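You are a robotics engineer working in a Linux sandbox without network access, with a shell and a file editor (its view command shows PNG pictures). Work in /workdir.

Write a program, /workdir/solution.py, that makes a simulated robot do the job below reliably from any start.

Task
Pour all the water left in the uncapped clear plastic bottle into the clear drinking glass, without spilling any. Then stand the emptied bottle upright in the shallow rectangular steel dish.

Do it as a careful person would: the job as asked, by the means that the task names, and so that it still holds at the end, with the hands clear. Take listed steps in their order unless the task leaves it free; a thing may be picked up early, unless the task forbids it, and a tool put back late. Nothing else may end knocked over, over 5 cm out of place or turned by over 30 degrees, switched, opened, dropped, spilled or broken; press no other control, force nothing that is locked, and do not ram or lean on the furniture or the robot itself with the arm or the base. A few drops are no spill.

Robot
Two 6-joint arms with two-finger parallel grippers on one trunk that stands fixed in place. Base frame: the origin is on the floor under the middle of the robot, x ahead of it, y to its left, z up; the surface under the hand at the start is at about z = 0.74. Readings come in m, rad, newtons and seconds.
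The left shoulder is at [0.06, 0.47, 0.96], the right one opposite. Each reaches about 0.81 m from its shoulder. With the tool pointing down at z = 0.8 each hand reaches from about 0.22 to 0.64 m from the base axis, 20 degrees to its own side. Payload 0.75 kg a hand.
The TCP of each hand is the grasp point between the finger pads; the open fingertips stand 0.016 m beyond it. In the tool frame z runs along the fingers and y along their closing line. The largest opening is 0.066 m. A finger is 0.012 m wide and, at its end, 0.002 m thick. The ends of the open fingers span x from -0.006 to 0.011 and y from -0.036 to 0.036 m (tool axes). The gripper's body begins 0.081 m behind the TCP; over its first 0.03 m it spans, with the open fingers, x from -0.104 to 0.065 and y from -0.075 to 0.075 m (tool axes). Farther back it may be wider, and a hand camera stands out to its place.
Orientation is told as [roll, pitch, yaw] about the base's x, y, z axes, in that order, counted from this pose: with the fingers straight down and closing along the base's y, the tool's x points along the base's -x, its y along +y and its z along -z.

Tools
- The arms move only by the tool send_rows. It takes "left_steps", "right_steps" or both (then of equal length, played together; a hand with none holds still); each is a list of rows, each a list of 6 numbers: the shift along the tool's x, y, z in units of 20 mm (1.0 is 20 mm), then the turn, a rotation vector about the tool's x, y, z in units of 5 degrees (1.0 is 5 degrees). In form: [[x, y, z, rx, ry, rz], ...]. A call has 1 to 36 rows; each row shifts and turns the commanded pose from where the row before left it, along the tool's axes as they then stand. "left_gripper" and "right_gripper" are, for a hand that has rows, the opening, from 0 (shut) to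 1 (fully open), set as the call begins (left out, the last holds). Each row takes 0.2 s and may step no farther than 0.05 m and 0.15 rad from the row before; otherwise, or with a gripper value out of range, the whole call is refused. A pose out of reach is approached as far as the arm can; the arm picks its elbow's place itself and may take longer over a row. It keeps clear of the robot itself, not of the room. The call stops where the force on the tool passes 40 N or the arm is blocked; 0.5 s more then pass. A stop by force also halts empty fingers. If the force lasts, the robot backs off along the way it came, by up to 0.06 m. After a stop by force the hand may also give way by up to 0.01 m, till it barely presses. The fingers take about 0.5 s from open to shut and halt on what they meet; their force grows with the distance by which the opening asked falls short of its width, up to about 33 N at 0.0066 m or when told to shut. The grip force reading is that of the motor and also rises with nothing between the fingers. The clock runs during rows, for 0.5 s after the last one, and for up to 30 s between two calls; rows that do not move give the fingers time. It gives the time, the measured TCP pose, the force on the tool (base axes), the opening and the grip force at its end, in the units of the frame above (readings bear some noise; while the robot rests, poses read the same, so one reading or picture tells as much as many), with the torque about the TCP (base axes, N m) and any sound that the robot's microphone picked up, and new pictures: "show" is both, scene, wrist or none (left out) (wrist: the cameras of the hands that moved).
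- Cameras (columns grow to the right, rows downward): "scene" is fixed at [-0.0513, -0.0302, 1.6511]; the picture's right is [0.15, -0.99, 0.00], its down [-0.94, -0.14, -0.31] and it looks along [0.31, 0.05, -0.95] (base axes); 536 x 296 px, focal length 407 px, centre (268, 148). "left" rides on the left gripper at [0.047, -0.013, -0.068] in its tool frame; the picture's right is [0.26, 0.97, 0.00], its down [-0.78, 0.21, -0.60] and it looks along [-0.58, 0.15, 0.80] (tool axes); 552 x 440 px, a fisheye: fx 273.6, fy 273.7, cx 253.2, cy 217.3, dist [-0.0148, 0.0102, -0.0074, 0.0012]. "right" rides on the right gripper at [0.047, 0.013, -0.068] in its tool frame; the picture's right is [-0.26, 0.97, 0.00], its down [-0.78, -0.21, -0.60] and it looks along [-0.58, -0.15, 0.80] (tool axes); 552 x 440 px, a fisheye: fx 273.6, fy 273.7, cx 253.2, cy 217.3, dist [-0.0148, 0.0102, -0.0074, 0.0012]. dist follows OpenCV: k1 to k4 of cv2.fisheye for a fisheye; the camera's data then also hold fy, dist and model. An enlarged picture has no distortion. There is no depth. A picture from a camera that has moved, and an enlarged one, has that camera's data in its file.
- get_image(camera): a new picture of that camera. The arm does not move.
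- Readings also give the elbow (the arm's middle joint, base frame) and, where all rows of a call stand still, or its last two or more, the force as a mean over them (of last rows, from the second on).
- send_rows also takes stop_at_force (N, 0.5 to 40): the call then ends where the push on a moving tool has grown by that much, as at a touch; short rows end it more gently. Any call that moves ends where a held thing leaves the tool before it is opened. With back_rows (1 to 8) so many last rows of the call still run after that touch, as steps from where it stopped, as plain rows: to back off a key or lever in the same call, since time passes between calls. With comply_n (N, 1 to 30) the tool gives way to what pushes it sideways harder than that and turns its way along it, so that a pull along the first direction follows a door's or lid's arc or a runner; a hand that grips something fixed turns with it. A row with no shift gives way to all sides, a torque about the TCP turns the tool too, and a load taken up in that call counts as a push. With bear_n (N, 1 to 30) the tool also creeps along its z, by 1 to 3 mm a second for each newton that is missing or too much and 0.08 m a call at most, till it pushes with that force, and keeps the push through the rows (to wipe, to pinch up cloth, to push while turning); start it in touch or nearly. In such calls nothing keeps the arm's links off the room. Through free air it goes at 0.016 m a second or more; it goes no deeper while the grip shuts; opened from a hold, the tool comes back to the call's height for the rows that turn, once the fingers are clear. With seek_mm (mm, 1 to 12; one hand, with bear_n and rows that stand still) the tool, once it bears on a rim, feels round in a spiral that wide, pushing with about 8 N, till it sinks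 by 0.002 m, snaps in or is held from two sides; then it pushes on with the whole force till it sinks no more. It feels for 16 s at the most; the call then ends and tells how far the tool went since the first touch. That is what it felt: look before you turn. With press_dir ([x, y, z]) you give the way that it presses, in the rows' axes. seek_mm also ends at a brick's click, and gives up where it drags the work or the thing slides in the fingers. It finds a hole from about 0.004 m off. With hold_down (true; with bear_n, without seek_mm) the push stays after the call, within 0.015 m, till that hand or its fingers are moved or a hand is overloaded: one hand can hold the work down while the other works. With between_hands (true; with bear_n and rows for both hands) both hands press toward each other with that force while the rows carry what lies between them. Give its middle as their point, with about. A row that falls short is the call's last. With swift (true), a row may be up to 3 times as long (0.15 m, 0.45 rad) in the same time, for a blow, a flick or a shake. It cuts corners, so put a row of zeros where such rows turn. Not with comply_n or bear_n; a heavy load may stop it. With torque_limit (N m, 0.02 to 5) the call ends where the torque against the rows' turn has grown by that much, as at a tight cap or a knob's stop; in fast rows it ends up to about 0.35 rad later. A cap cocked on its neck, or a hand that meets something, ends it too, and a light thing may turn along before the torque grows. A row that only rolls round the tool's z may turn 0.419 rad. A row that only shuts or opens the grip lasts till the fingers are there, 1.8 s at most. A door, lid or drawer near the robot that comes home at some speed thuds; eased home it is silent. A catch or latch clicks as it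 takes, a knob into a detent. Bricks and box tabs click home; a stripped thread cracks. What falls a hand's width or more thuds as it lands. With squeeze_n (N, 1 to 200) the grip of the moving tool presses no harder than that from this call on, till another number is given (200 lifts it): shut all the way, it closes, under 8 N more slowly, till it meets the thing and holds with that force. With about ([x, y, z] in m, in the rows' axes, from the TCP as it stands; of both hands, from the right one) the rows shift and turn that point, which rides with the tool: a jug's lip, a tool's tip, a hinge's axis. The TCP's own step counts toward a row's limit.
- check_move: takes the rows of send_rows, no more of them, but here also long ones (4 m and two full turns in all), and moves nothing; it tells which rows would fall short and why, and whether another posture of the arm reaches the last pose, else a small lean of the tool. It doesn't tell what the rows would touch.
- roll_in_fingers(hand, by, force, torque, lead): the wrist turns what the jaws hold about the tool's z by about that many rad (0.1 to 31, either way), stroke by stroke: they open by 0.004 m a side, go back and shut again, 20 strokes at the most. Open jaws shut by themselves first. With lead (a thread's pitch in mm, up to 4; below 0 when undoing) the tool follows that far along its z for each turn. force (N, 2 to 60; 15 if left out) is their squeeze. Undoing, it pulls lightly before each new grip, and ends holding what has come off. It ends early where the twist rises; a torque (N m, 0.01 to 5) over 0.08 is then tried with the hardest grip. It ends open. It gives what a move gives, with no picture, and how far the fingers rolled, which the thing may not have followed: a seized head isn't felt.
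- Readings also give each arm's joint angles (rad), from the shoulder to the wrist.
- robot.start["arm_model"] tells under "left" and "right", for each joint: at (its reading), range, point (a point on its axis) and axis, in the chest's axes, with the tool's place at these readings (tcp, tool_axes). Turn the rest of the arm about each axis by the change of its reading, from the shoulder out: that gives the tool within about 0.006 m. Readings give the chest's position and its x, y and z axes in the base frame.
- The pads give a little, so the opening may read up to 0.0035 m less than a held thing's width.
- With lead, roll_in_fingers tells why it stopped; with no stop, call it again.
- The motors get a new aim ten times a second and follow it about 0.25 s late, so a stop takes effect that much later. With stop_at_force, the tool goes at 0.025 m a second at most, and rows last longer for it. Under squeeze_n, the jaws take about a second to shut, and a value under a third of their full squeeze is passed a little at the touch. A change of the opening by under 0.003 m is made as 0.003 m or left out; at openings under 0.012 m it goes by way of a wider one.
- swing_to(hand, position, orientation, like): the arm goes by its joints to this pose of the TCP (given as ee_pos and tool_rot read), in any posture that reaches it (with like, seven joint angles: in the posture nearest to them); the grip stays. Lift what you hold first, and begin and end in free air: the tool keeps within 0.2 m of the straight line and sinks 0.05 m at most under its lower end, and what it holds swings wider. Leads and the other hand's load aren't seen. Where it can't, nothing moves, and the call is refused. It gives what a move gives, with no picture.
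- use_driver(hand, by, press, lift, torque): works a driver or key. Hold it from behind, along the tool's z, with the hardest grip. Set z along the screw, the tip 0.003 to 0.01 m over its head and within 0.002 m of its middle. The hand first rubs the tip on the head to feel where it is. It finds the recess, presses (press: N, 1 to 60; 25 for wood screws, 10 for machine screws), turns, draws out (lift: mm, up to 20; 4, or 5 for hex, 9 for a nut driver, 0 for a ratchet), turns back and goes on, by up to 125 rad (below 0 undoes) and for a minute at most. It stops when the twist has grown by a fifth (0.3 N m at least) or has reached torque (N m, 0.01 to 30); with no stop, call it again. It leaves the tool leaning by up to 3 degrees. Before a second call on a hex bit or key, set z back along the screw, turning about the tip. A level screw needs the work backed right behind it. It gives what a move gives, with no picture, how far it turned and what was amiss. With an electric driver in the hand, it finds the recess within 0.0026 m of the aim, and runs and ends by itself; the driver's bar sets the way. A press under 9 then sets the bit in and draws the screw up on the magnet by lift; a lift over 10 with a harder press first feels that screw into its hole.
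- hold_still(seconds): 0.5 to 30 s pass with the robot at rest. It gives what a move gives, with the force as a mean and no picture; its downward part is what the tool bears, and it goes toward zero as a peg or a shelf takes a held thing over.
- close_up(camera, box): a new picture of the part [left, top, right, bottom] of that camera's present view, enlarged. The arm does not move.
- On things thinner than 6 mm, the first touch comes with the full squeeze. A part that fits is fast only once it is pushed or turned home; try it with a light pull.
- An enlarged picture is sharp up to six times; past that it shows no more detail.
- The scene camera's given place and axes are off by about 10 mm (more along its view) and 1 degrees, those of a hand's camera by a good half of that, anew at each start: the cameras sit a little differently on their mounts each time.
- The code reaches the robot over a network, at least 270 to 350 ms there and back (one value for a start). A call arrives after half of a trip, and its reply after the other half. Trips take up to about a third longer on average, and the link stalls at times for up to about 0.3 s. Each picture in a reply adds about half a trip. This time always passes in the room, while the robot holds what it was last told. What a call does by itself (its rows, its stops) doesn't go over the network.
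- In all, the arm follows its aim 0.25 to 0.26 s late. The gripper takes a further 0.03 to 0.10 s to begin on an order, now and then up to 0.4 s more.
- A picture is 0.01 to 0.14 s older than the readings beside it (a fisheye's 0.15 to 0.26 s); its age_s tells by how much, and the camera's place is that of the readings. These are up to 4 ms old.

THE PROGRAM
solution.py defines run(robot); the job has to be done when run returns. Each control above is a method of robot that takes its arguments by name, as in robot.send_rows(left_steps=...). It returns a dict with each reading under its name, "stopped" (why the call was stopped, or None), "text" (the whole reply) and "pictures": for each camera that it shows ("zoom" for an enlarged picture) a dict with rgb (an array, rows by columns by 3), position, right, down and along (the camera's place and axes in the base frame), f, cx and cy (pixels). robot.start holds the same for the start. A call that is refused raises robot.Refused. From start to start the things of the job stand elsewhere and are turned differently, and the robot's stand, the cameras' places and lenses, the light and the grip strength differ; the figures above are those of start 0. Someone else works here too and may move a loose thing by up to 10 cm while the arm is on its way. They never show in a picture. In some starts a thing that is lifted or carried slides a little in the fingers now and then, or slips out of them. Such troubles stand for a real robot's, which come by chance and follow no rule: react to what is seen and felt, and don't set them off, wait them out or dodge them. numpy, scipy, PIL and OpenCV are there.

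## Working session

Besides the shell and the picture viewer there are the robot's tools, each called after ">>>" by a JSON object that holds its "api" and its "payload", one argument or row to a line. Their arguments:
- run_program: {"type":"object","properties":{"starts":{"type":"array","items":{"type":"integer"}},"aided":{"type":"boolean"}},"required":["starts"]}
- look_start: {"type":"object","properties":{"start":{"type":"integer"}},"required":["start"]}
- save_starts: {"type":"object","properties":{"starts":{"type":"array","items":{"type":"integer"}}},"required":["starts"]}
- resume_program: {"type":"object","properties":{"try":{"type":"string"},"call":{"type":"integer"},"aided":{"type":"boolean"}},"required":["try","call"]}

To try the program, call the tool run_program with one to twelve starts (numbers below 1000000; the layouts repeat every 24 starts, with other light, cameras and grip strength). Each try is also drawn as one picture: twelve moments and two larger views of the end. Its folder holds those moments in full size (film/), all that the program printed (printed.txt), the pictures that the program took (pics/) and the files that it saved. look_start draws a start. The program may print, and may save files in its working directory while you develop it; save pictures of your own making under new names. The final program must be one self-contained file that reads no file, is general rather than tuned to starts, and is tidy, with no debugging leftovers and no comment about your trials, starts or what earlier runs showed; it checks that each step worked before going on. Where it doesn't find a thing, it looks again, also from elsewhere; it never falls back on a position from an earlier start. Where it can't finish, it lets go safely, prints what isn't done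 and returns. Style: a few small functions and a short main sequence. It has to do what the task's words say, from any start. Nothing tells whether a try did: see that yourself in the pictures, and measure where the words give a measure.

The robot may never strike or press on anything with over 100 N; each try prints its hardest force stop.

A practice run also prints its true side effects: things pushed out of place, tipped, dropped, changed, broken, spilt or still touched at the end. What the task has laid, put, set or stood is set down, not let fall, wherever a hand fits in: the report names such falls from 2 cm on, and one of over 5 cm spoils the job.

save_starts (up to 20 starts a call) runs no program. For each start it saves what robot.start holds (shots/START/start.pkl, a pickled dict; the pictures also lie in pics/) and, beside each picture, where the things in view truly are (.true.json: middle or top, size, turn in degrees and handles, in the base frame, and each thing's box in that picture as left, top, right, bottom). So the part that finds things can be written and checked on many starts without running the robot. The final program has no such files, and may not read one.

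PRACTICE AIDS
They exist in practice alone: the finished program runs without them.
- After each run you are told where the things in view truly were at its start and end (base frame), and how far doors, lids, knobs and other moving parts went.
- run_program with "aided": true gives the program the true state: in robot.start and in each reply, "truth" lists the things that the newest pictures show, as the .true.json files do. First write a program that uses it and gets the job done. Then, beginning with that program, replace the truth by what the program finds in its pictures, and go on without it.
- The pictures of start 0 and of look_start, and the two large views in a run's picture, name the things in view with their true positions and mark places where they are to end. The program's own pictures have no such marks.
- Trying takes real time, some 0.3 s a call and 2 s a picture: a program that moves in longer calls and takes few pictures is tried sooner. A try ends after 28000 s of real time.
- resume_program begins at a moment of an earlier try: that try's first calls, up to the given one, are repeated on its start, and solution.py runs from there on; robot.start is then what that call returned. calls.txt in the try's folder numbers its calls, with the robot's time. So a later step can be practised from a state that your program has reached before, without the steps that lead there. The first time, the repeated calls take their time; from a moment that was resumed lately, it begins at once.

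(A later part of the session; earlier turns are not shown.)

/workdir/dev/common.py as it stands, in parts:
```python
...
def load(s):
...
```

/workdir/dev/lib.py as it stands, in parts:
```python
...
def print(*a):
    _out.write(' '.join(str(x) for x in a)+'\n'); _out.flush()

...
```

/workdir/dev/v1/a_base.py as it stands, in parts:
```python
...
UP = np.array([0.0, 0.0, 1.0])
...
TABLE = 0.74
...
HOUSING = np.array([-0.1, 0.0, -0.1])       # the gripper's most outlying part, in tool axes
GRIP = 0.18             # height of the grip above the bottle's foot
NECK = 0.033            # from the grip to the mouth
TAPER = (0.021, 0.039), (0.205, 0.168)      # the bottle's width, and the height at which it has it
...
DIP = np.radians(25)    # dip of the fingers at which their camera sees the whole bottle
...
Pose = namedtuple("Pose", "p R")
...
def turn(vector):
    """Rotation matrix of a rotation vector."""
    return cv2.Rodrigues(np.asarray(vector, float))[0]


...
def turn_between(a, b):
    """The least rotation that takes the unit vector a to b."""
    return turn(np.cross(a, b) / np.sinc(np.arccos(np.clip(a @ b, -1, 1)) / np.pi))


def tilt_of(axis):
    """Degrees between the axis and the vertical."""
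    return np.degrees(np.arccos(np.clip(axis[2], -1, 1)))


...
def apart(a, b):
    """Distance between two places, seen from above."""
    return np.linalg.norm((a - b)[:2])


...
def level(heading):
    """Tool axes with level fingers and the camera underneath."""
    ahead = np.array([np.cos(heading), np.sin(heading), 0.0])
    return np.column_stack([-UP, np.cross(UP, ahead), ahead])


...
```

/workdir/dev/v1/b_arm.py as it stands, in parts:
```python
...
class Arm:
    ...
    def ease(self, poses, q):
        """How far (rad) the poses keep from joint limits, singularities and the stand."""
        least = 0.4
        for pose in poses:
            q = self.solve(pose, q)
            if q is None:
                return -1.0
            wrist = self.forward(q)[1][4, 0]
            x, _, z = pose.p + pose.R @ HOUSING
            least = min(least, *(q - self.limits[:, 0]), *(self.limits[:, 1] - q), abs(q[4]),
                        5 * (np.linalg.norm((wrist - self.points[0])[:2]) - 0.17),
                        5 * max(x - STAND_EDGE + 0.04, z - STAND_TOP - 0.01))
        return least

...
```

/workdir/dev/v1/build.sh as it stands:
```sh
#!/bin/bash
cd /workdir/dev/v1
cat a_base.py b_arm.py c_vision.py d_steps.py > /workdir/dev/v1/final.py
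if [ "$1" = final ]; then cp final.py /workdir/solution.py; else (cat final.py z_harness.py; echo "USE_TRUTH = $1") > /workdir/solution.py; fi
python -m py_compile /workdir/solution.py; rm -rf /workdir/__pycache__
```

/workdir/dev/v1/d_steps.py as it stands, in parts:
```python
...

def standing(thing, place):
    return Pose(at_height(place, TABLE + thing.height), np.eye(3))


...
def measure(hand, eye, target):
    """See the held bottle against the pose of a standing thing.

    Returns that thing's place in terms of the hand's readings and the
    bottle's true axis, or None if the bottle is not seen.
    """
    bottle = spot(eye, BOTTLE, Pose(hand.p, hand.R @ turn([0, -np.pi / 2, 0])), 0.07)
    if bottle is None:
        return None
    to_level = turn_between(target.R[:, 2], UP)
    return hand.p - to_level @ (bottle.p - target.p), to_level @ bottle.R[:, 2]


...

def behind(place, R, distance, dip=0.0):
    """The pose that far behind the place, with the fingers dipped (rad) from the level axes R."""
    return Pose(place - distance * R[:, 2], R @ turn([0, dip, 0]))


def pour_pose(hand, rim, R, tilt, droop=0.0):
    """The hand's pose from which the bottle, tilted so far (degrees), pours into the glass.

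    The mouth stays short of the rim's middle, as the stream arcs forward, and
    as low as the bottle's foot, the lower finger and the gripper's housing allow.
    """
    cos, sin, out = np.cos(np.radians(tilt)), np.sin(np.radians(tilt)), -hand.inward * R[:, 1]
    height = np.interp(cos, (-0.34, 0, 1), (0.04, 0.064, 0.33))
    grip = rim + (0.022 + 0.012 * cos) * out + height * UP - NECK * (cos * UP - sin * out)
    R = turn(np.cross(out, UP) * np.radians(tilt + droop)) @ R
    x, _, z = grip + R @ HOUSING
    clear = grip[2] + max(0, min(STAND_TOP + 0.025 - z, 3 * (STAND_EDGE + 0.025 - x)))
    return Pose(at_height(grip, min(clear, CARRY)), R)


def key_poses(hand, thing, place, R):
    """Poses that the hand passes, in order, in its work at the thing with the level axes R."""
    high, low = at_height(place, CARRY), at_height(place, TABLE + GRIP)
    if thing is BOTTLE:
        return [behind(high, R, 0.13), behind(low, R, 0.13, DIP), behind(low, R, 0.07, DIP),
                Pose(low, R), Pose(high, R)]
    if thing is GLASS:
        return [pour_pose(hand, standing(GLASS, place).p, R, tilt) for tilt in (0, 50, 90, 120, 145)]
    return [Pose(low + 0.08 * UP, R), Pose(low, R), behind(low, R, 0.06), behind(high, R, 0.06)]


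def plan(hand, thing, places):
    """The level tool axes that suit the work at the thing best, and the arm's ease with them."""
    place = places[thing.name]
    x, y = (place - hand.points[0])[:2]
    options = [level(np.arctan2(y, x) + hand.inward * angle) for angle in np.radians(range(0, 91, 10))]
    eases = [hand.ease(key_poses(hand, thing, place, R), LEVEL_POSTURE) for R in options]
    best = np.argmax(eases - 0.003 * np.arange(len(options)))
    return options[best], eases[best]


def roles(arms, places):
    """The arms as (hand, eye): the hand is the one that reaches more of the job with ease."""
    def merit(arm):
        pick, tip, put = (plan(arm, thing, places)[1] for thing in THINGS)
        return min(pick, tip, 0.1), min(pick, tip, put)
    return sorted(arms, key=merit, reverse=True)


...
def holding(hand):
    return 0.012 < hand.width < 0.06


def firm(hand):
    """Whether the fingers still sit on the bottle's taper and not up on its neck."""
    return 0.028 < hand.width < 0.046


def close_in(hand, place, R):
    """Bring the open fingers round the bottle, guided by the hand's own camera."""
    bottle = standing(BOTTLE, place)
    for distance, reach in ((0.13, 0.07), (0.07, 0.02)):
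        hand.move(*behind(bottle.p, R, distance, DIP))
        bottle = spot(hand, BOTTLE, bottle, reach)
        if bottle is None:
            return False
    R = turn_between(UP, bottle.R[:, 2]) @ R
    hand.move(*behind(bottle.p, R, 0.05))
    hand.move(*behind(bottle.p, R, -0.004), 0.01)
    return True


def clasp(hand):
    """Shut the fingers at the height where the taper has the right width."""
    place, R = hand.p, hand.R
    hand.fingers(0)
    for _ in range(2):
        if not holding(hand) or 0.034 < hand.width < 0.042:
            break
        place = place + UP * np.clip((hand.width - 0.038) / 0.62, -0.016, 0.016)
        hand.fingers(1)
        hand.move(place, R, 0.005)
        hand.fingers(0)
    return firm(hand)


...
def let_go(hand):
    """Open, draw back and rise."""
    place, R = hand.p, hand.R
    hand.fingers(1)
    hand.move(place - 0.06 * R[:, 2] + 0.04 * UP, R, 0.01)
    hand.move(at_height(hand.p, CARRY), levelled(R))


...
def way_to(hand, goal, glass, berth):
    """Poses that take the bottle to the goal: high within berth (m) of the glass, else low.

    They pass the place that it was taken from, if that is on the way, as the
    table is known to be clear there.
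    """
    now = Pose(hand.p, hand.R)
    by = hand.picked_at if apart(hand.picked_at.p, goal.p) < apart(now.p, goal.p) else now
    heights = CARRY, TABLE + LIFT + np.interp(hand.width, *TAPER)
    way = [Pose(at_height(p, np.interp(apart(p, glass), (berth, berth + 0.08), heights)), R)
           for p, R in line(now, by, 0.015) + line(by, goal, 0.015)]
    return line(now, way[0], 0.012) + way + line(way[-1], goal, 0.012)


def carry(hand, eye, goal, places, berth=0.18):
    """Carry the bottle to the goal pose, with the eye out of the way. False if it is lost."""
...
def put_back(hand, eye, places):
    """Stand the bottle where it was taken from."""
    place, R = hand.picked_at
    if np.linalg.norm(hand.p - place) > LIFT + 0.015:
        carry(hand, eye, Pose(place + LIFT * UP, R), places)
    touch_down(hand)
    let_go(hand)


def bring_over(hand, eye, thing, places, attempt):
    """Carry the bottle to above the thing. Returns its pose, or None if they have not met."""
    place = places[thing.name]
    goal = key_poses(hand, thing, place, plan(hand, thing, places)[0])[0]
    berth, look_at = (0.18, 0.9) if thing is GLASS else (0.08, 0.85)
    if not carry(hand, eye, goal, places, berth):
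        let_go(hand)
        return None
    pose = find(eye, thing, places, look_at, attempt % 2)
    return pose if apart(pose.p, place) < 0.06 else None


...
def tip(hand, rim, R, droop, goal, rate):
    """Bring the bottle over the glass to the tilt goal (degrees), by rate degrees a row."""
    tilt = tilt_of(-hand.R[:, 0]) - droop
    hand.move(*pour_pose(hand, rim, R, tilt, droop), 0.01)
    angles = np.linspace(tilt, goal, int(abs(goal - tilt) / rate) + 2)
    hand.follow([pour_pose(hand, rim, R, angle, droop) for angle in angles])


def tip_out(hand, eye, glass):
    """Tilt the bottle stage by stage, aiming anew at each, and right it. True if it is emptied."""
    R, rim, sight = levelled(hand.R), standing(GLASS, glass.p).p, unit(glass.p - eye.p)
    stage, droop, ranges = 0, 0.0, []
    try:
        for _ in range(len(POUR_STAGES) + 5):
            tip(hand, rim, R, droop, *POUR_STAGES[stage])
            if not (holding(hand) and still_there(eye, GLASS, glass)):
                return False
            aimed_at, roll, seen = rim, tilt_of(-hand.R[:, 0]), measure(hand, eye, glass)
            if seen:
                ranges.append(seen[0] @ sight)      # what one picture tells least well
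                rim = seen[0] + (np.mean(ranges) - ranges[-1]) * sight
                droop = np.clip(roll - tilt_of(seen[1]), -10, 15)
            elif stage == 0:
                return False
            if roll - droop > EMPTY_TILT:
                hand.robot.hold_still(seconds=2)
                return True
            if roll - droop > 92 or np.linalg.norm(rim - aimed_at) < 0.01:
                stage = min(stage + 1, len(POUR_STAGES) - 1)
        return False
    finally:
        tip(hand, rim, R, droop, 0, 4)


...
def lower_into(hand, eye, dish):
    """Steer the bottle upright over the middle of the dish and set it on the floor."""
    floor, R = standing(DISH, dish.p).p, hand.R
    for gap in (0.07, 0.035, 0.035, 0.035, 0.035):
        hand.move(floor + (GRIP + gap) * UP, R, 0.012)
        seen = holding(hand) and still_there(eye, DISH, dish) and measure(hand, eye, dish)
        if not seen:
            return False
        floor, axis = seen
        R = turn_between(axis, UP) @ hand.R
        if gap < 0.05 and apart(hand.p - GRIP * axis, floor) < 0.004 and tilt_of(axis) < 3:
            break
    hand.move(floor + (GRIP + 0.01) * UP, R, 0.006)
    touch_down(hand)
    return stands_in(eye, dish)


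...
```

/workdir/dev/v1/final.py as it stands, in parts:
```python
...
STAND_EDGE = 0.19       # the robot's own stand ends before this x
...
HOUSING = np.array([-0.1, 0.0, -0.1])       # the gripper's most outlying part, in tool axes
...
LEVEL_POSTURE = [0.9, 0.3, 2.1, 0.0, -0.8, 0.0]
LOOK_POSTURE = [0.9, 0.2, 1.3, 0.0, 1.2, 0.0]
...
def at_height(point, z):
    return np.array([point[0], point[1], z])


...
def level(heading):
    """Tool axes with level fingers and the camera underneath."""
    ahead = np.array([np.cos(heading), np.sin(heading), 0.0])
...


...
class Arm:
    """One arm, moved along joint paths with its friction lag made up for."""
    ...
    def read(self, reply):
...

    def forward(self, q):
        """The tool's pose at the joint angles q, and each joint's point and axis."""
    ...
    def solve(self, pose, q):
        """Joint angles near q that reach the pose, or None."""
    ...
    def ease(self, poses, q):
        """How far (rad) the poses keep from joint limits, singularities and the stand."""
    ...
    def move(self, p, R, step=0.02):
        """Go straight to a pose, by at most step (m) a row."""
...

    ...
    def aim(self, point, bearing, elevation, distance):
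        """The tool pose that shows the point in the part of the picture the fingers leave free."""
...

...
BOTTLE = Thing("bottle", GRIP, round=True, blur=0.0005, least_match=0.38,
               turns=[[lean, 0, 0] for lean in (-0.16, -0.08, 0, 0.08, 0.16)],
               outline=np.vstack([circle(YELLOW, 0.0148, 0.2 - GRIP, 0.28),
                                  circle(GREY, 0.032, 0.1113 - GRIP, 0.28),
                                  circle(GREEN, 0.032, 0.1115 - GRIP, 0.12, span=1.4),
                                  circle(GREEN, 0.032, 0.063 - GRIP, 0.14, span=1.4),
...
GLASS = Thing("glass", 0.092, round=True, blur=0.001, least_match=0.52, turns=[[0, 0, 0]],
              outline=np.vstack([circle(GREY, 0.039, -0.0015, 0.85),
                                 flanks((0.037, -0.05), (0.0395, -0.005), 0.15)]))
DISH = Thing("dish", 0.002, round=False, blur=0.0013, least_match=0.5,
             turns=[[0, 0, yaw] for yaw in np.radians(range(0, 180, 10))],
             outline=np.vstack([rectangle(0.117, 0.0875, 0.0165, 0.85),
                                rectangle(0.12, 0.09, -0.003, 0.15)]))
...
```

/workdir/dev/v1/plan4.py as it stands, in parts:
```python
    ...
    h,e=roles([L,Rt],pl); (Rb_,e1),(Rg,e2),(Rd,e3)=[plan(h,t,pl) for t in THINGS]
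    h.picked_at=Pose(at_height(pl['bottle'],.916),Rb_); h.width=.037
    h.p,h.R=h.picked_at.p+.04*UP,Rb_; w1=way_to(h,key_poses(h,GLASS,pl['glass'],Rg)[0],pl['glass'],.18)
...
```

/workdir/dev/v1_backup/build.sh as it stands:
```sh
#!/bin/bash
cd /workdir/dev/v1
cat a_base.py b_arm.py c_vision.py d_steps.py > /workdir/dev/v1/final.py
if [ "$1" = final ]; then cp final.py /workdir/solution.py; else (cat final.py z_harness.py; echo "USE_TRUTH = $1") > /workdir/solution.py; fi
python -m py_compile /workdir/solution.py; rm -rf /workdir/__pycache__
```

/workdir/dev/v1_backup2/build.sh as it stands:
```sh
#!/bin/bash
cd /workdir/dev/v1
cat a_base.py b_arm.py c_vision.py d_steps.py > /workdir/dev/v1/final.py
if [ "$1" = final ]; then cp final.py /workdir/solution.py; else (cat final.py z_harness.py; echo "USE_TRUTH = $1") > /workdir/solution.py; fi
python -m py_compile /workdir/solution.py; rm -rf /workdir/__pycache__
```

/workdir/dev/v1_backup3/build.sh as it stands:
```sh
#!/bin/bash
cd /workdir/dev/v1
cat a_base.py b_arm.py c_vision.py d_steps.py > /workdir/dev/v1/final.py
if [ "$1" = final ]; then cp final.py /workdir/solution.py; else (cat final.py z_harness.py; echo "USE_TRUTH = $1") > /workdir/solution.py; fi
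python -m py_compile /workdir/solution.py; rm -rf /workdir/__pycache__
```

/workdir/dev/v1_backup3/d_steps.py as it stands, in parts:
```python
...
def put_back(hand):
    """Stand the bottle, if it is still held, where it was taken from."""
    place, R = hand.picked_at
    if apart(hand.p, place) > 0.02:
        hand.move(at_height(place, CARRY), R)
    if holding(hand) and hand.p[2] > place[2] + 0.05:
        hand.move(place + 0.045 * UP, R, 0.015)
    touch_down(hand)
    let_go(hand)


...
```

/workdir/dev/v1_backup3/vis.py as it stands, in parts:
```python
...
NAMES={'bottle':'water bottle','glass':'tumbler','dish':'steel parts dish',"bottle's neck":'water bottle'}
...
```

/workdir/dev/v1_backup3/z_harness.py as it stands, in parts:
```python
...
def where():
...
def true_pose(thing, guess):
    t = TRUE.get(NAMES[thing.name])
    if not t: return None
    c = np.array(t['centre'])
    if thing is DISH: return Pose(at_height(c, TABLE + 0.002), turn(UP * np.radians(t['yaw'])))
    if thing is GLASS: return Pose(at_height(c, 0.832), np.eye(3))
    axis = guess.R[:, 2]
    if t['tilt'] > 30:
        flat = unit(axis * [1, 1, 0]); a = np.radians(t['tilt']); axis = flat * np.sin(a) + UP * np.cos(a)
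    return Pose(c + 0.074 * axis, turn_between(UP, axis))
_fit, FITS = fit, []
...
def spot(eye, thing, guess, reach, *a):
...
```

View /workdir/dev/w.png

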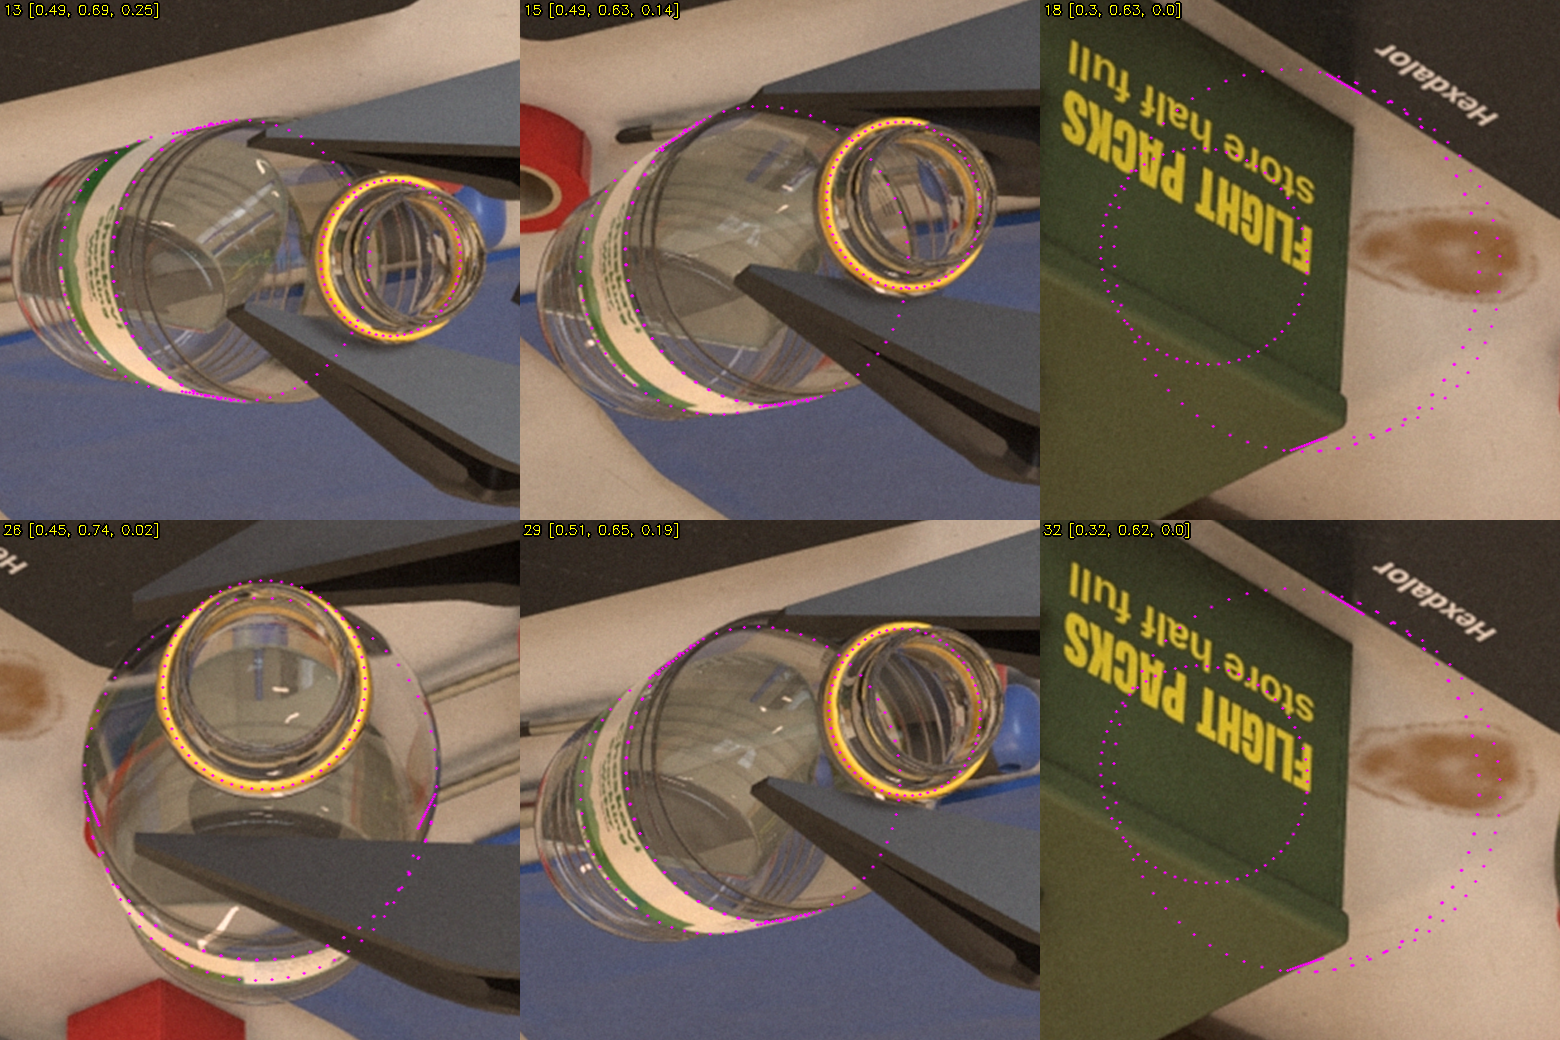

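```bash
cd /workdir/dev/v1; cat > plan5.py <<'EOF'
from vis import *
exec(open('d_steps.py').read())
class Rb:
    class Refused(Exception): pass
print('heading', list(range(0,121,10)))
for s in range(24):
    d,th=load(s); r=Rb(); r.start=d; L,Rt=Arm(r,'left'),Arm(r,'right')
    pl={t.name:np.array(th[NAMES[t.name]]['centre']) for t in (BOTTLE,GLASS,DISH)}
    h,e=roles([L,Rt],pl); R,_=plan(h,GLASS,pl)
    E=[h.ease(key_poses(h,GLASS,pl['glass'],level(h.inward*np.radians(a))),LEVEL_POSTURE) for a in range(0,121,10)]
    V=[]
    for elevation, bearing in product((44, 38, 32, 26), (130,110,90, 70)):
        view = e.aim(at_height(pl['glass'],.9), e.inward * np.radians(bearing), np.radians(elevation),0.44 + 0.004 * (44 - elevation))
        if view.p[0] > STAND_EDGE + 0.05 and e.ease([view], LOOK_POSTURE) > 0.1: V.append(f'{elevation}/{bearing}')
    print(f"{s:2d} {h.side[0]} {pl['glass'][:2]} hd {np.degrees(np.arctan2(R[1,2],R[0,2]))*h.inward:3.0f}",' '.join(f'{100*v:3.0f}' if v>0 else '  .' for v in E),' '.join(V[:7]))
EOF
python plan5.py; python - <<'EOF'
import glob,pickle,numpy as np
rows=[]
for r in sorted(glob.glob('/workdir/runs/0[12]*_*/log.pkl')):
    if int(r.split('/')[3][:3])<12: continue
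    for l in pickle.load(open(r,'rb')):
        if 'tip_out' in l['where'] and l['thing']=='bottle':
            s=l['pics'][0]['position']-l['guess'][0]; s/=np.linalg.norm(s)
            rows.append((np.degrees(np.arccos(s@l['guess'][1][:,2])),l['fits'][-1][1] if l['got'] else 0))
a=np.array(rows)
for lo in range(0,140,10):
    k=(a[:,0]>=lo)&(a[:,0]<lo+10)
    if k.any(): print(lo,k.sum(),'miss',(a[k,1]==0).sum(),np.percentile(a[k,1],[0,25,50]).round(2))
EOF
```

```text
heading [0, 10, 20, 30, 40, 50, 60, 70, 80, 90, 100, 110, 120]
 0 r [0.38  0.137] hd  62   .   .   .   .   6  28  32  29  23  13   .   .   . 44/90 44/70 38/90 32/90 32/70 26/90 26/70
 1 l [0.365 0.346] hd  62   .   .   .   .   2  18  30  28  20   8   .   .   . 38/70 32/90 32/70 26/90
 2 l [0.374 0.336] hd  63   .   .   .   .   6  21  31  29  23  10   .   .   . 38/70 32/90 32/70 26/90 26/70
 3 l [0.337 0.29 ] hd  73   .   .   .   .   .   1  17  30  28  21   9   .   . 44/70 38/90 38/70 32/90 26/110 26/90
 4 l [0.326 0.22 ] hd  73  18   5   .   .   .   4  16  31  34  31  26  13   1 44/90 44/70 38/90 32/110 32/90 26/110 26/90
 5 l [0.412 0.368] hd  46   .   .   3  13  27  34  32  28  17   5   .   .   . 32/90 32/70 26/90 26/70
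 6 l [0.249 0.08 ] hd 104   .   5   8   8   8   8   8  13  20  28  36  39  32 44/110 44/90 38/110 38/90 32/110 32/90 26/110
 7 l [0.467 0.166] hd  37  18  29  39  40  40  40  40  40  40  37  28  16   1 44/70 38/90 38/70 32/90 32/70 26/90 26/70
 8 l [0.376 0.183] hd  62  28  33  26  25  29  35  40  40  40  37  30  18   4 44/90 44/70 38/90 38/70 32/90 32/70 26/110
 9 l [0.405 0.105] hd  47   8  19  30  40  40  40  40  40  40  40  38  29  16 44/90 44/70 38/90 38/70 32/90 32/70 26/110
10 l [0.339 0.272] hd  75   .   .   .   .   .   3  18  31  30  26  13   1   . 44/70 38/90 38/70 32/90 26/110 26/90
11 l [0.407 0.161] hd  42  21  31  40  40  40  40  40  40  40  40  32  21   6 44/90 44/70 38/90 38/70 32/90 32/70 26/90
12 l [0.276 0.354] hd  78   .   .   .   .   .   .   .  13   9   0   .   .   . 38/90 32/90 26/110 26/90
13 l [0.265 0.296] hd  80   .   .   .   .   .   .   .   .  16  17   7   .   . 44/90 38/90 32/110 32/90 26/110 26/90
14 l [0.228 0.185] hd 109   8   8   .   .   .   .   .   .   7  18  27  27  17 44/110 38/110 32/110 26/110
15 l [0.325 0.175] hd  78  29  25  15  10  11  16  25  37  38  36  31  23  10 44/90 44/70 38/110 38/90 32/110 32/90 26/110
16 l [0.407 0.363] hd  47   .   .   0  10  24  33  32  28  18   5   .   .   . 38/70 32/90 32/70 26/90 26/70
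17 l [0.333 0.296] hd  72   .   .   .   .   .   .  15  29  28  19   7   .   . 44/70 38/90 32/90 26/110 26/90
18 l [0.317 0.312] hd  72   .   .   .   .   .   .   8  26  26  15   3   .   . 38/90 32/90 26/110 26/90
19 r [0.392 0.144] hd  62   .   .   .   .   4  28  29  25  19   7   .   .   . 44/90 44/70 38/90 38/70 32/90 32/70 26/90
20 l [0.247 0.224] hd  93   8   .   .   .   .   .   .   .   9  26  27  17   6 44/90 38/110 38/90 32/110 32/90 26/110 26/90
21 l [0.341 0.289] hd  73   .   .   .   .   .   3  19  30  29  21   9   .   . 44/70 38/90 38/70 32/90 26/110 26/90
22 l [0.291 0.174] hd  82  17  18   8   1   .   3  10  23  35  35  32  26  13 44/110 44/90 38/110 38/90 32/110 32/90 26/110
23 l [0.422 0.262] hd  50  27  21  21  25  33  40  40  39  34  27  14   0   . 44/70 38/90 38/70 32/90 32/70 26/90 26/70
0 4 miss 4 [0. 0. 0.]
10 4 miss 3 [0. 0. 0.]
20 3 miss 0 [0.53 0.53 0.54]
30 9 miss 0 [0.58 0.61 0.62]
40 33 miss 0 [0.57 0.61 0.64]
50 32 miss 0 [0.58 0.61 0.64]
60 42 miss 0 [0.54 0.62 0.66]
70 33 miss 0 [0.56 0.66 0.69]
80 40 miss 0 [0.62 0.7  0.74]
90 30 miss 0 [0.46 0.65 0.71]
100 21 miss 0 [0.45 0.54 0.62]
110 11 miss 0 [0.47 0.52 0.57]
120 8 miss 0 [0.51 0.52 0.52]
130 3 miss 0 [0.54 0.54 0.54]
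```

```bash
cd /workdir/dev; rm -rf v1_backup4; cp -r v1 v1_backup4; cd v1; python - <<'EOF'
def sub(f,a,b):
    s=open(f).read(); assert s.count(a)==1,(f,a,s.count(a)); open(f,'w').write(s.replace(a,b))
s=open('a_base.py').read()
i=s.index('GRIP = 0.18'); j=s.index('EMPTY_TILT')
s=s[:i]+'''MOUTH = 0.213           # heights above the bottle's foot: of its mouth, and of the grip
GRIP = 0.16
GRIP_WIDTH = 0.047      # of the bottle's taper at the grip
NECK = 0.205
NECK_WIDTH = 0.021
LIFT = 0.04             # of the bottle's foot over the table while it is carried
CARRY = 1.08            # grip height at which the foot clears the glass
SLANT = np.radians(14)  # dip of the fingers that keeps the gripper's body higher than the glass
'''+s[j:]
open('a_base.py','w').write(s)
sub('a_base.py','''    """Tool axes with level fingers and the camera underneath."""
    ahead = np.array([np.cos(heading), np.sin(heading), 0.0])
    return np.column_stack([-UP, np.cross(UP, ahead), ahead])''','''    """Tool axes that hold the bottle upright, with the camera underneath."""
    return turn(UP * heading) @ turn([0, np.pi / 2 + SLANT, 0])''')
sub('d_steps.py','''    bottle = spot(eye, BOTTLE, Pose(hand.p, hand.R @ turn([0, -np.pi / 2, 0])), 0.07)
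    if bottle is None:
        return None
    to_level = turn_between(target.R[:, 2], UP)
    return hand.p - to_level @ (bottle.p - target.p), to_level @ bottle.R[:, 2]
''','''    R, slid = hand.R @ level(0).T, hang(hand) - GRIP
    bottle = spot(eye, BOTTLE, Pose(hand.p - slid * R[:, 2], R), 0.07)
    if bottle is None:
        return None
    axis, to_level = bottle.R[:, 2], turn_between(target.R[:, 2], UP)
    return hand.p - to_level @ (bottle.p + slid * axis - target.p), to_level @ axis
''')
sub('d_steps.py','''def standing(thing, place):''','''def hang(hand):
    """How high above its foot the fingers hold the bottle, as their opening tells."""
    return np.interp(hand.width, (NECK_WIDTH, GRIP_WIDTH), (NECK, GRIP))


def roll_of(hand):
    """Degrees by which the hand tilts the bottle, going by its readings."""
    return tilt_of(hand.R @ level(0)[2])


def standing(thing, place):''')
sub('d_steps.py','''def behind(place, R, distance, dip=0.0):
    """The pose that far behind the place, with the fingers dipped (rad) from the level axes R."""
    return Pose(place - distance * R[:, 2], R @ turn([0, dip, 0]))
''','''def behind(place, R, distance):
    """The pose with the axes R that lies so far behind the place."""
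    return Pose(place - distance * np.cross(R[:, 1], UP), R)


def peering(place, R, distance):
    """A pose behind the grip from which the hand's own camera sees the whole bottle."""
    return behind(place + 0.02 * UP, R @ turn([0, 0.2, 0]), distance)
''')
sub('d_steps.py','''    grip = rim + (0.022 + 0.012 * cos) * out + height * UP - NECK * (cos * UP - sin * out)
''','''    mouth = rim + (0.022 + 0.012 * cos) * out + height * UP
    grip = mouth - (MOUTH - hang(hand)) * (cos * UP - sin * out)
''')
sub('d_steps.py','at_height(place, TABLE + GRIP)\n    if thing','at_height(place, TABLE + hang(hand))\n    if thing')
sub('d_steps.py','behind(low, R, 0.13, DIP), behind(low, R, 0.07, DIP)','peering(low, R, 0.13), peering(low, R, 0.07)')
sub('d_steps.py','hand.move(*behind(bottle.p, R, distance, DIP))','hand.move(*peering(bottle.p, R, distance))')
sub('d_steps.py','''    options = [level(np.arctan2(y, x) + hand.inward * angle) for angle in np.radians(range(0, 91, 10))]
    eases = [hand.ease(key_poses(hand, thing, place, R), LEVEL_POSTURE) for R in options]
    best = np.argmax(eases - 0.003 * np.arange(len(options)))
''','''    headings = np.arctan2(y, x) + hand.inward * np.radians(range(0, 91, 10))
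    options = [level(heading) for heading in headings]
    eases = [hand.ease(key_poses(hand, thing, place, R), LEVEL_POSTURE) for R in options]
    # The eye sees the pour best when the fingers point across, toward its side.
    askew = np.maximum(1.3 - hand.inward * headings, 0) * (thing is GLASS)
    best = np.argmax(np.where(np.array(eases) > 0.15, eases - 0.2 * askew + 1, eases) - 0.003 * np.arange(len(options)))
''')
sub('d_steps.py','return 0.012 < hand.width < 0.06\n','return 0.012 < hand.width < 0.062\n')
sub('d_steps.py','return 0.028 < hand.width < 0.046','return 0.033 < hand.width < 0.056')
sub('d_steps.py','0.034 < hand.width < 0.042:','abs(hand.width - GRIP_WIDTH) < 0.004:')
sub('d_steps.py','(hand.width - 0.038) / 0.62','(hand.width - GRIP_WIDTH) / 0.62')
sub('d_steps.py','hand.move(place - 0.06 * R[:, 2] + 0.04 * UP, R, 0.01)','hand.move(*behind(place + 0.05 * UP, R, 0.06), 0.01)')
sub('d_steps.py','TABLE + LIFT + np.interp(hand.width, *TAPER)','TABLE + LIFT + hang(hand)')
sub('d_steps.py','''    if np.linalg.norm(hand.p - place) > LIFT + 0.015:
        carry(hand, eye, Pose(place + LIFT * UP, R), places)''','''    if apart(hand.p, place) > 0.02:
        carry(hand, eye, Pose(at_height(place, TABLE + 0.025 + hang(hand)), R), places)''')
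sub('d_steps.py','tilt = tilt_of(-hand.R[:, 0]) - droop','tilt = roll_of(hand) - droop')
sub('d_steps.py','rim, tilt_of(-hand.R[:, 0]), measure','rim, roll_of(hand), measure')
sub('d_steps.py','floor + (GRIP + gap) * UP','floor + (hang(hand) + gap) * UP')
sub('d_steps.py','apart(hand.p - GRIP * axis, floor)','apart(hand.p - hang(hand) * axis, floor)')
sub('d_steps.py','floor + (GRIP + 0.01) * UP','floor + (hang(hand) + 0.01) * UP')
sub('d_steps.py','attempt % 2','attempt % 3')
sub('z_harness.py','c + 0.074 * axis','c + (GRIP - 0.106) * axis')
sub('plan4.py',',.916),Rb_); h.width=.037',',.9),Rb_); h.width=.047')
EOF
python - <<'EOF'
exec(open('/workdir/dev/v1/a_base.py').read())
print(level(0.3).round(3)); print((level(0.3)@level(0).T).round(3), level(0.3)@level(0)[2])
EOF
python plan5.py | cut -c1-90; python plan4.py
```

```text
[[-0.231 -0.296  0.927]
 [-0.071  0.955  0.287]
 [-0.97   0.    -0.242]]
[[ 0.955 -0.296  0.   ]
 [ 0.296  0.955 -0.   ]
 [ 0.     0.     1.   ]] [ 2.18450022e-17 -1.50385482e-18  1.00000000e+00]
heading [0, 10, 20, 30, 40, 50, 60, 70, 80, 90, 100, 110, 120]
 0 l [0.38  0.137] hd  76  16  20  21  21  21  23  26  28  30  28  25  19  11 44/90 44/70 
 1 l [0.365 0.346] hd  72   .   .   .   .   .   1   8  10   9   5   .   .   . 38/70 32/90 
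 2 l [0.374 0.336] hd  73   .   .   .   .   .   3   9  11  10   6   0   .   . 38/70 32/90 
 3 l [0.337 0.29 ] hd  83   .   .   .   .   .   .   1   7  10   9   5   .   . 44/70 38/90 
 4 l [0.326 0.22 ] hd  93   8   6   1   .   .   .   0   8  12  14  12   8   2 44/90 44/70 
 5 l [0.412 0.368] hd  56   .   .   .   .   6  11  14  13   9   4   .   .   . 32/90 32/70 
 6 l [0.249 0.08 ] hd 104   .   7   8   8   8  10  13  17  22  22  24  23  20 44/110 44/90
 7 l [0.467 0.166] hd  77  18  28  32  23  28  38  39  39  37  32  25  16   3 44/70 38/90 
 8 l [0.376 0.183] hd  82  13  15  14  12  11  14  18  21  23  22  18  12   5 44/90 44/70 
 9 l [0.405 0.105] hd  77   8  19  29  31  23  29  36  38  38  36  31  24  15 44/90 44/70 
10 l [0.339 0.272] hd  85   5   .   .   .   .   .   1   8  11  10   7   2   . 44/70 38/90 
11 l [0.407 0.161] hd  82  18  21  22  22  23  25  28  30  30  28  23  16   7 44/90 44/70 
12 l [0.276 0.354] hd  78   .   .   .   .   .   .   .   4   6   5   1   .   . 38/90 32/90 
13 l [0.265 0.296] hd  90   .   .   .   .   .   .   .   .   4   6   5   2   . 44/90 38/90 
14 r [0.228 0.185] hd  96   .   .   .   .   .   .   8   7  11  17  22  14   . 44/110
15 r [0.325 0.175] hd  78   .   .   .   .   .   7  13   .  21  15   6   .   . 44/110 44/90
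16 l [0.407 0.363] hd  67   .   .   .   .   4  10  13  13   9   4   .   .   . 38/70 32/90 
17 l [0.333 0.296] hd  82   .   .   .   .   .   .   0   7   9   8   5   .   . 44/70 38/90 
18 l [0.317 0.312] hd  82   .   .   .   .   .   .   .   5   8   7   3   .   . 38/90 32/90 
19 r [0.392 0.144] hd  72   .   .   .   .   .  19   7  19  17  10   .   .   . 44/90 44/70 
20 r [0.247 0.224] hd  85   .   .   .   .   .   .   4  13   .  14   5   .   . 
21 l [0.341 0.289] hd  83   0   .   .   .   .   .   2   8  10   9   6   .   . 44/70 38/90 
22 r [0.291 0.174] hd  80   .   .   .   .   .   5  18   5  23  21  14   3   . 44/110 44/90
23 l [0.422 0.262] hd  80  13  11   9   9  12  16  20  21  20  16  10   2   . 44/70 38/90 
0 left [0.4  0.29 0.4 ] [0.4 0.4] 30 38 low rows 17
1 left [0.4  0.1  0.32] [0.4  0.39] 25 50 low rows 31
2 left [0.4  0.11 0.4 ] [0.4 0.4] 26 44 low rows 25
3 left [0.4 0.1 0.4] [0.4 0.4] 29 41 low rows 23
4 left [0.4  0.13 0.23] [0.4  0.23] 25 45 low rows 28
5 left [0.4  0.13 0.4 ] [0.4 0.4] 27 47 low rows 28
6 left [0.4  0.24 0.24] [0.4  0.23] 27 36 low rows 16
7 left [0.4  0.38 0.35] [0.4 0.4] 30 42 low rows 21
8 left [0.4  0.23 0.32] [0.4  0.39] 25 45 low rows 26
9 left [0.4  0.38 0.4 ] [0.4 0.4] 30 38 low rows 17
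10 left [0.4  0.11 0.36] [0.4 0.4] 23 48 low rows 33
11 left [0.4  0.3  0.39] [0.4 0.4] 28 36 low rows 14
12 left [0.4  0.06 0.26] [0.23 0.25] 24 52 low rows 35
13 left swap [0.4  0.06 0.1  0.4  0.4 ] [0.3  0.32 0.4 ] 24 28 26
14 right [0.4  0.21 0.4 ] [0.4 0.4] 28 37 low rows 18
15 right [0.4 0.2 0.4] [0.31 0.31] 28 38 low rows 20
16 left [0.4  0.13 0.34] [0.4 0.4] 27 51 low rows 33
17 left [0.4  0.09 0.23] [0.4  0.23] 25 50 low rows 32
18 left [0.4  0.08 0.27] [0.37 0.34] 27 50 low rows 32
19 right [0.4 0.2 0.4] [0.32 0.32] 28 40 low rows 20
20 right [0.4  0.15 0.4 ] [0.34 0.34] 26 44 low rows 23
21 left [0.4  0.1  0.18] [0.4  0.23] 27 51 low rows 33
22 right [0.4  0.23 0.4 ] [0.31 0.31] 26 37 low rows 21
23 left [0.4 0.2 0.4] [0.4 0.4] 30 36 low rows 17
```

```bash
cd /workdir/dev/v1; cat > plan6.py <<'EOF'
from vis import *
exec(open('d_steps.py').read())
class Rb:
    class Refused(Exception): pass
np.set_printoptions(precision=2)
for s in (1,12,13,20):
  for SLANT in np.radians([0,14]):
    d,th=load(s); r=Rb(); r.start=d; h=Arm(r,'left')
    pl={t.name:np.array(th[NAMES[t.name]]['centre']) for t in (BOTTLE,GLASS,DISH)}
    R,e=plan(h,GLASS,pl); q=LEVEL_POSTURE; print(s,round(SLANT,2),'hd',np.degrees(np.arctan2(R[1,2],R[0,2])).round(),round(e,2))
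    for P in key_poses(h,GLASS,pl['glass'],R)[::2]:
        q=h.solve(P,q); w=h.forward(q)[1][4,0]; print('   ',q,'wrist',round(np.linalg.norm((w-h.points[0])[:2]),3),'hous',P.p+P.R@HOUSING)
print(h.limits.T)
EOF
python plan6.py
```

```text
1 0.0 hd -72.0 0.1
    [-0.25 -0.13  2.18 -1.76 -1.41  1.12] wrist 0.287 hous [0.38 0.43 1.2 ]
    [-0.25  0.54  2.35 -1.27 -1.5  -1.33] wrist 0.279 hous [0.3 0.4 0.9]
    [-0.25  0.61  2.37 -1.33 -1.74 -2.36] wrist 0.268 hous [0.32 0.41 0.82]
1 0.24 hd -72.0 0.1
    [-0.25 -0.13  2.18 -1.76 -1.41  1.12] wrist 0.287 hous [0.38 0.43 1.2 ]
    [-0.25  0.54  2.35 -1.27 -1.5  -1.33] wrist 0.279 hous [0.3 0.4 0.9]
    [-0.25  0.61  2.37 -1.33 -1.74 -2.36] wrist 0.268 hous [0.32 0.41 0.82]
12 0.0 hd -78.0 0.06
    [-0.37 -0.34  2.37 -1.86 -1.6   1.08] wrist 0.225 hous [0.29 0.43 1.2 ]
    [-0.37  0.5   2.57 -1.49 -1.57 -1.5 ] wrist 0.218 hous [0.22 0.42 0.9 ]
    [-0.38  0.59  2.59 -1.61 -1.77 -2.55] wrist 0.206 hous [0.23 0.42 0.82]
12 0.24 hd -78.0 0.06
    [-0.37 -0.34  2.37 -1.86 -1.6   1.08] wrist 0.225 hous [0.29 0.43 1.2 ]
    [-0.37  0.5   2.57 -1.49 -1.57 -1.5 ] wrist 0.218 hous [0.22 0.42 0.9 ]
    [-0.38  0.59  2.59 -1.61 -1.77 -2.55] wrist 0.206 hous [0.23 0.42 0.82]
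13 0.0 hd -90.0 0.06
    [-0.08 -0.28  2.32 -1.83 -1.54  1.09] wrist 0.241 hous [0.3  0.37 1.2 ]
    [-0.08  0.5   2.52 -1.42 -1.55 -1.45] wrist 0.234 hous [0.22 0.37 0.9 ]
    [-0.09  0.59  2.53 -1.52 -1.77 -2.5 ] wrist 0.222 hous [0.24 0.37 0.82]
13 0.24 hd -90.0 0.06
    [-0.08 -0.28  2.32 -1.83 -1.54  1.09] wrist 0.241 hous [0.3  0.37 1.2 ]
    [-0.08  0.5   2.52 -1.42 -1.55 -1.45] wrist 0.234 hous [0.22 0.37 0.9 ]
    [-0.09  0.59  2.53 -1.52 -1.77 -2.5 ] wrist 0.222 hous [0.24 0.37 0.82]
20 0.0 hd -103.0 0.08
    [ 0.24 -0.18  2.23 -1.78 -1.44  1.11] wrist 0.271 hous [0.3  0.29 1.2 ]
    [ 0.24  0.53  2.41 -1.31 -1.52 -1.37] wrist 0.263 hous [0.22 0.31 0.9 ]
    [ 0.24  0.6   2.43 -1.39 -1.75 -2.41] wrist 0.252 hous [0.24 0.3  0.82]
20 0.24 hd -103.0 0.08
    [ 0.24 -0.18  2.23 -1.78 -1.44  1.11] wrist 0.271 hous [0.3  0.29 1.2 ]
    [ 0.24  0.53  2.41 -1.31 -1.52 -1.37] wrist 0.263 hous [0.22 0.31 0.9 ]
    [ 0.24  0.6   2.43 -1.39 -1.75 -2.41] wrist 0.252 hous [0.24 0.3  0.82]
[[-3.05 -1.82  0.03 -3.05 -1.83 -3.05]
 [ 3.05  1.22  3.11  3.05  2.2   3.05]]
```

```bash
cd /workdir/dev/v1; python - <<'EOF'
def sub(f,a,b):
    s=open(f).read(); assert s.count(a)==1,(f,a,s.count(a)); open(f,'w').write(s.replace(a,b))
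sub('a_base.py','np.radians(14)','np.radians(10)')
sub('a_base.py','GRIP = 0.16\nGRIP_WIDTH = 0.047','GRIP = 0.163\nGRIP_WIDTH = 0.045')
sub('d_steps.py','turn([0, 0.2, 0])','turn([0, 0.26, 0])')
sub('d_steps.py','''    best = np.argmax(np.where(np.array(eases) > 0.15, eases - 0.2 * askew + 1, eases) - 0.003 * np.arange(len(options)))''','''    best = np.argmax(eases - 0.2 * askew - 0.003 * np.arange(len(options)))''')
sub('b_arm.py','''least = min(least, *(q - self.limits[:, 0]), *(self.limits[:, 1] - q), abs(q[4]),''','''least = min(least, 2 * abs(q - self.limits.T).min(), abs(q[4]),''')
sub('plan4.py',',.9),Rb_); h.width=.047',',.9),Rb_); h.width=.045')
EOF
python plan5.py | cut -c1-110; python plan4.py
```

```text
heading [0, 10, 20, 30, 40, 50, 60, 70, 80, 90, 100, 110, 120]
 0 l [0.38  0.137] hd  76  35  40  40  40  36  40  40  40  40  40  40  40  25 44/90 44/70 38/90 38/70 32/110 3
 1 l [0.365 0.346] hd  72   .   .   .   .   .  14  29  31  26  17   4   .   . 38/70 32/90 32/70 26/90
 2 l [0.374 0.336] hd  73   .   .   .   .   3  18  32  33  29  19   7   .   . 38/70 32/90 32/70 26/90 26/70
 3 l [0.337 0.29 ] hd  83   .   .   .   .   .   .  13  29  31  27  18   6   . 44/70 38/90 38/70 32/90 26/110 2
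 4 l [0.326 0.22 ] hd  83  25  11   1   .   .   3  14  28  38  38  33  22   9 44/90 44/70 38/90 32/110 32/90 2
 5 l [0.412 0.368] hd  66   .   .   1  11  24  37  39  35  26  13   .   .   . 32/90 32/70 26/90 26/70
 6 l [0.249 0.08 ] hd 114   .   8   8   8   8   8  11  16  22  28  35  40  40 44/110 44/90 38/110 38/90 32/110
 7 l [0.467 0.166] hd  77  35  40  40  35  38  40  40  40  40  40  40  34   5 44/70 38/90 38/70 32/90 32/70 26
 8 l [0.376 0.183] hd  82  40  39  31  28  30  35  40  40  40  40  40  30  13 44/90 44/70 38/90 38/70 32/90 32
 9 l [0.405 0.105] hd  77  16  38  40  40  35  39  40  40  40  40  40  40  33 44/90 44/70 38/90 38/70 32/90 32
10 l [0.339 0.272] hd  75   4   .   .   .   .   1  15  31  34  30  22  10   . 44/70 38/90 38/70 32/90 26/110 2
11 l [0.407 0.161] hd  82  40  40  40  40  36  40  40  40  40  40  40  36  16 44/90 44/70 38/90 38/70 32/90 32
12 l [0.276 0.354] hd  78   .   .   .   .   .   .   .   7  23  17   .   .   . 38/90 32/90 26/110 26/90
13 l [0.265 0.296] hd  90   .   .   .   .   .   .   .   .  11  24  20  11   . 44/90 38/90 32/110 32/90 26/110 
14 l [0.228 0.185] hd 109   8   8   4   .   .   .   .   .   4  18  26  30  24 44/110 38/110 32/110 26/110
15 l [0.325 0.175] hd  78  31  32  20  14  13  16  24  35  40  40  40  33  19 44/90 44/70 38/110 38/90 32/110 
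16 l [0.407 0.363] hd  67   .   .   .   9  21  36  39  35  27  14   .   .   . 38/70 32/90 32/70 26/90 26/70
17 l [0.333 0.296] hd  82   .   .   .   .   .   .  12  28  30  26  17   5   . 44/70 38/90 32/90 26/110 26/90
18 l [0.317 0.312] hd  82   .   .   .   .   .   .   4  21  27  23  14   1   . 38/90 32/90 26/110 26/90
19 r [0.392 0.144] hd  82   .   .   .   .   2  22   6  27  36  20   .   .   . 44/90 44/70 38/90 38/70 32/90 32
20 l [0.247 0.224] hd 103   8   1   .   .   .   .   .   .   5  22  28  24  16 44/90 38/110 38/90 32/110 32/90 
21 l [0.341 0.289] hd  83   .   .   .   .   .   1  15  30  32  27  18   6   . 44/70 38/90 38/70 32/90 26/110 2
22 l [0.291 0.174] hd  92  26  27  15   5   2   3  10  20  34  40  40  34  22 44/110 44/90 38/110 38/90 32/110
23 l [0.422 0.262] hd  80  32  25  23  26  32  40  40  40  40  39  25   7   . 44/70 38/90 38/70 32/90 32/70 26
0 left [0.4 0.4 0.4] [0.4 0.4] 30 38 low rows 17
1 left [0.4 0.3 0.4] [0.4 0.4] 25 50 low rows 31
2 left [0.4  0.32 0.4 ] [0.4 0.4] 26 44 low rows 25
3 left [0.4  0.31 0.4 ] [0.4 0.4] 29 41 low rows 22
4 left [0.4  0.39 0.4 ] [0.4 0.4] 25 46 low rows 28
5 left [0.4  0.37 0.4 ] [0.4 0.4] 27 46 low rows 28
6 left [0.4 0.4 0.4] [0.4 0.4] 27 36 low rows 16
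7 left [0.4 0.4 0.4] [0.4 0.4] 30 42 low rows 20
8 left [0.4 0.4 0.4] [0.4 0.4] 25 45 low rows 26
9 left [0.4 0.4 0.4] [0.4 0.4] 30 38 low rows 17
10 left [0.4  0.33 0.4 ] [0.4 0.4] 23 49 low rows 32
11 left [0.4 0.4 0.4] [0.4 0.4] 28 36 low rows 13
12 left [0.4  0.21 0.4 ] [0.27 0.27] 24 52 low rows 35
13 left [0.4  0.24 0.2 ] [0.36 0.23] 24 50 low rows 34
14 left [0.4  0.31 0.4 ] [0.4 0.4] 28 37 low rows 18
15 left [0.4 0.4 0.4] [0.4 0.4] 29 38 low rows 20
16 left [0.4  0.37 0.4 ] [0.4 0.4] 27 51 low rows 32
17 left [0.4  0.29 0.34] [0.4 0.4] 25 50 low rows 32
18 left [0.4  0.26 0.4 ] [0.4 0.4] 27 50 low rows 32
19 right [0.4  0.34 0.4 ] [0.4 0.4] 28 40 low rows 20
20 left [0.4  0.27 0.37] [0.4 0.4] 26 44 low rows 23
21 left [0.4  0.31 0.24] [0.4  0.23] 27 51 low rows 33
22 left [0.4 0.4 0.4] [0.4 0.4] 26 38 low rows 21
23 left [0.4 0.4 0.4] [0.4 0.4] 30 36 low rows 16
```

```bash
cd /workdir/dev/v1; ./build.sh False
```

```text
(no output)
```

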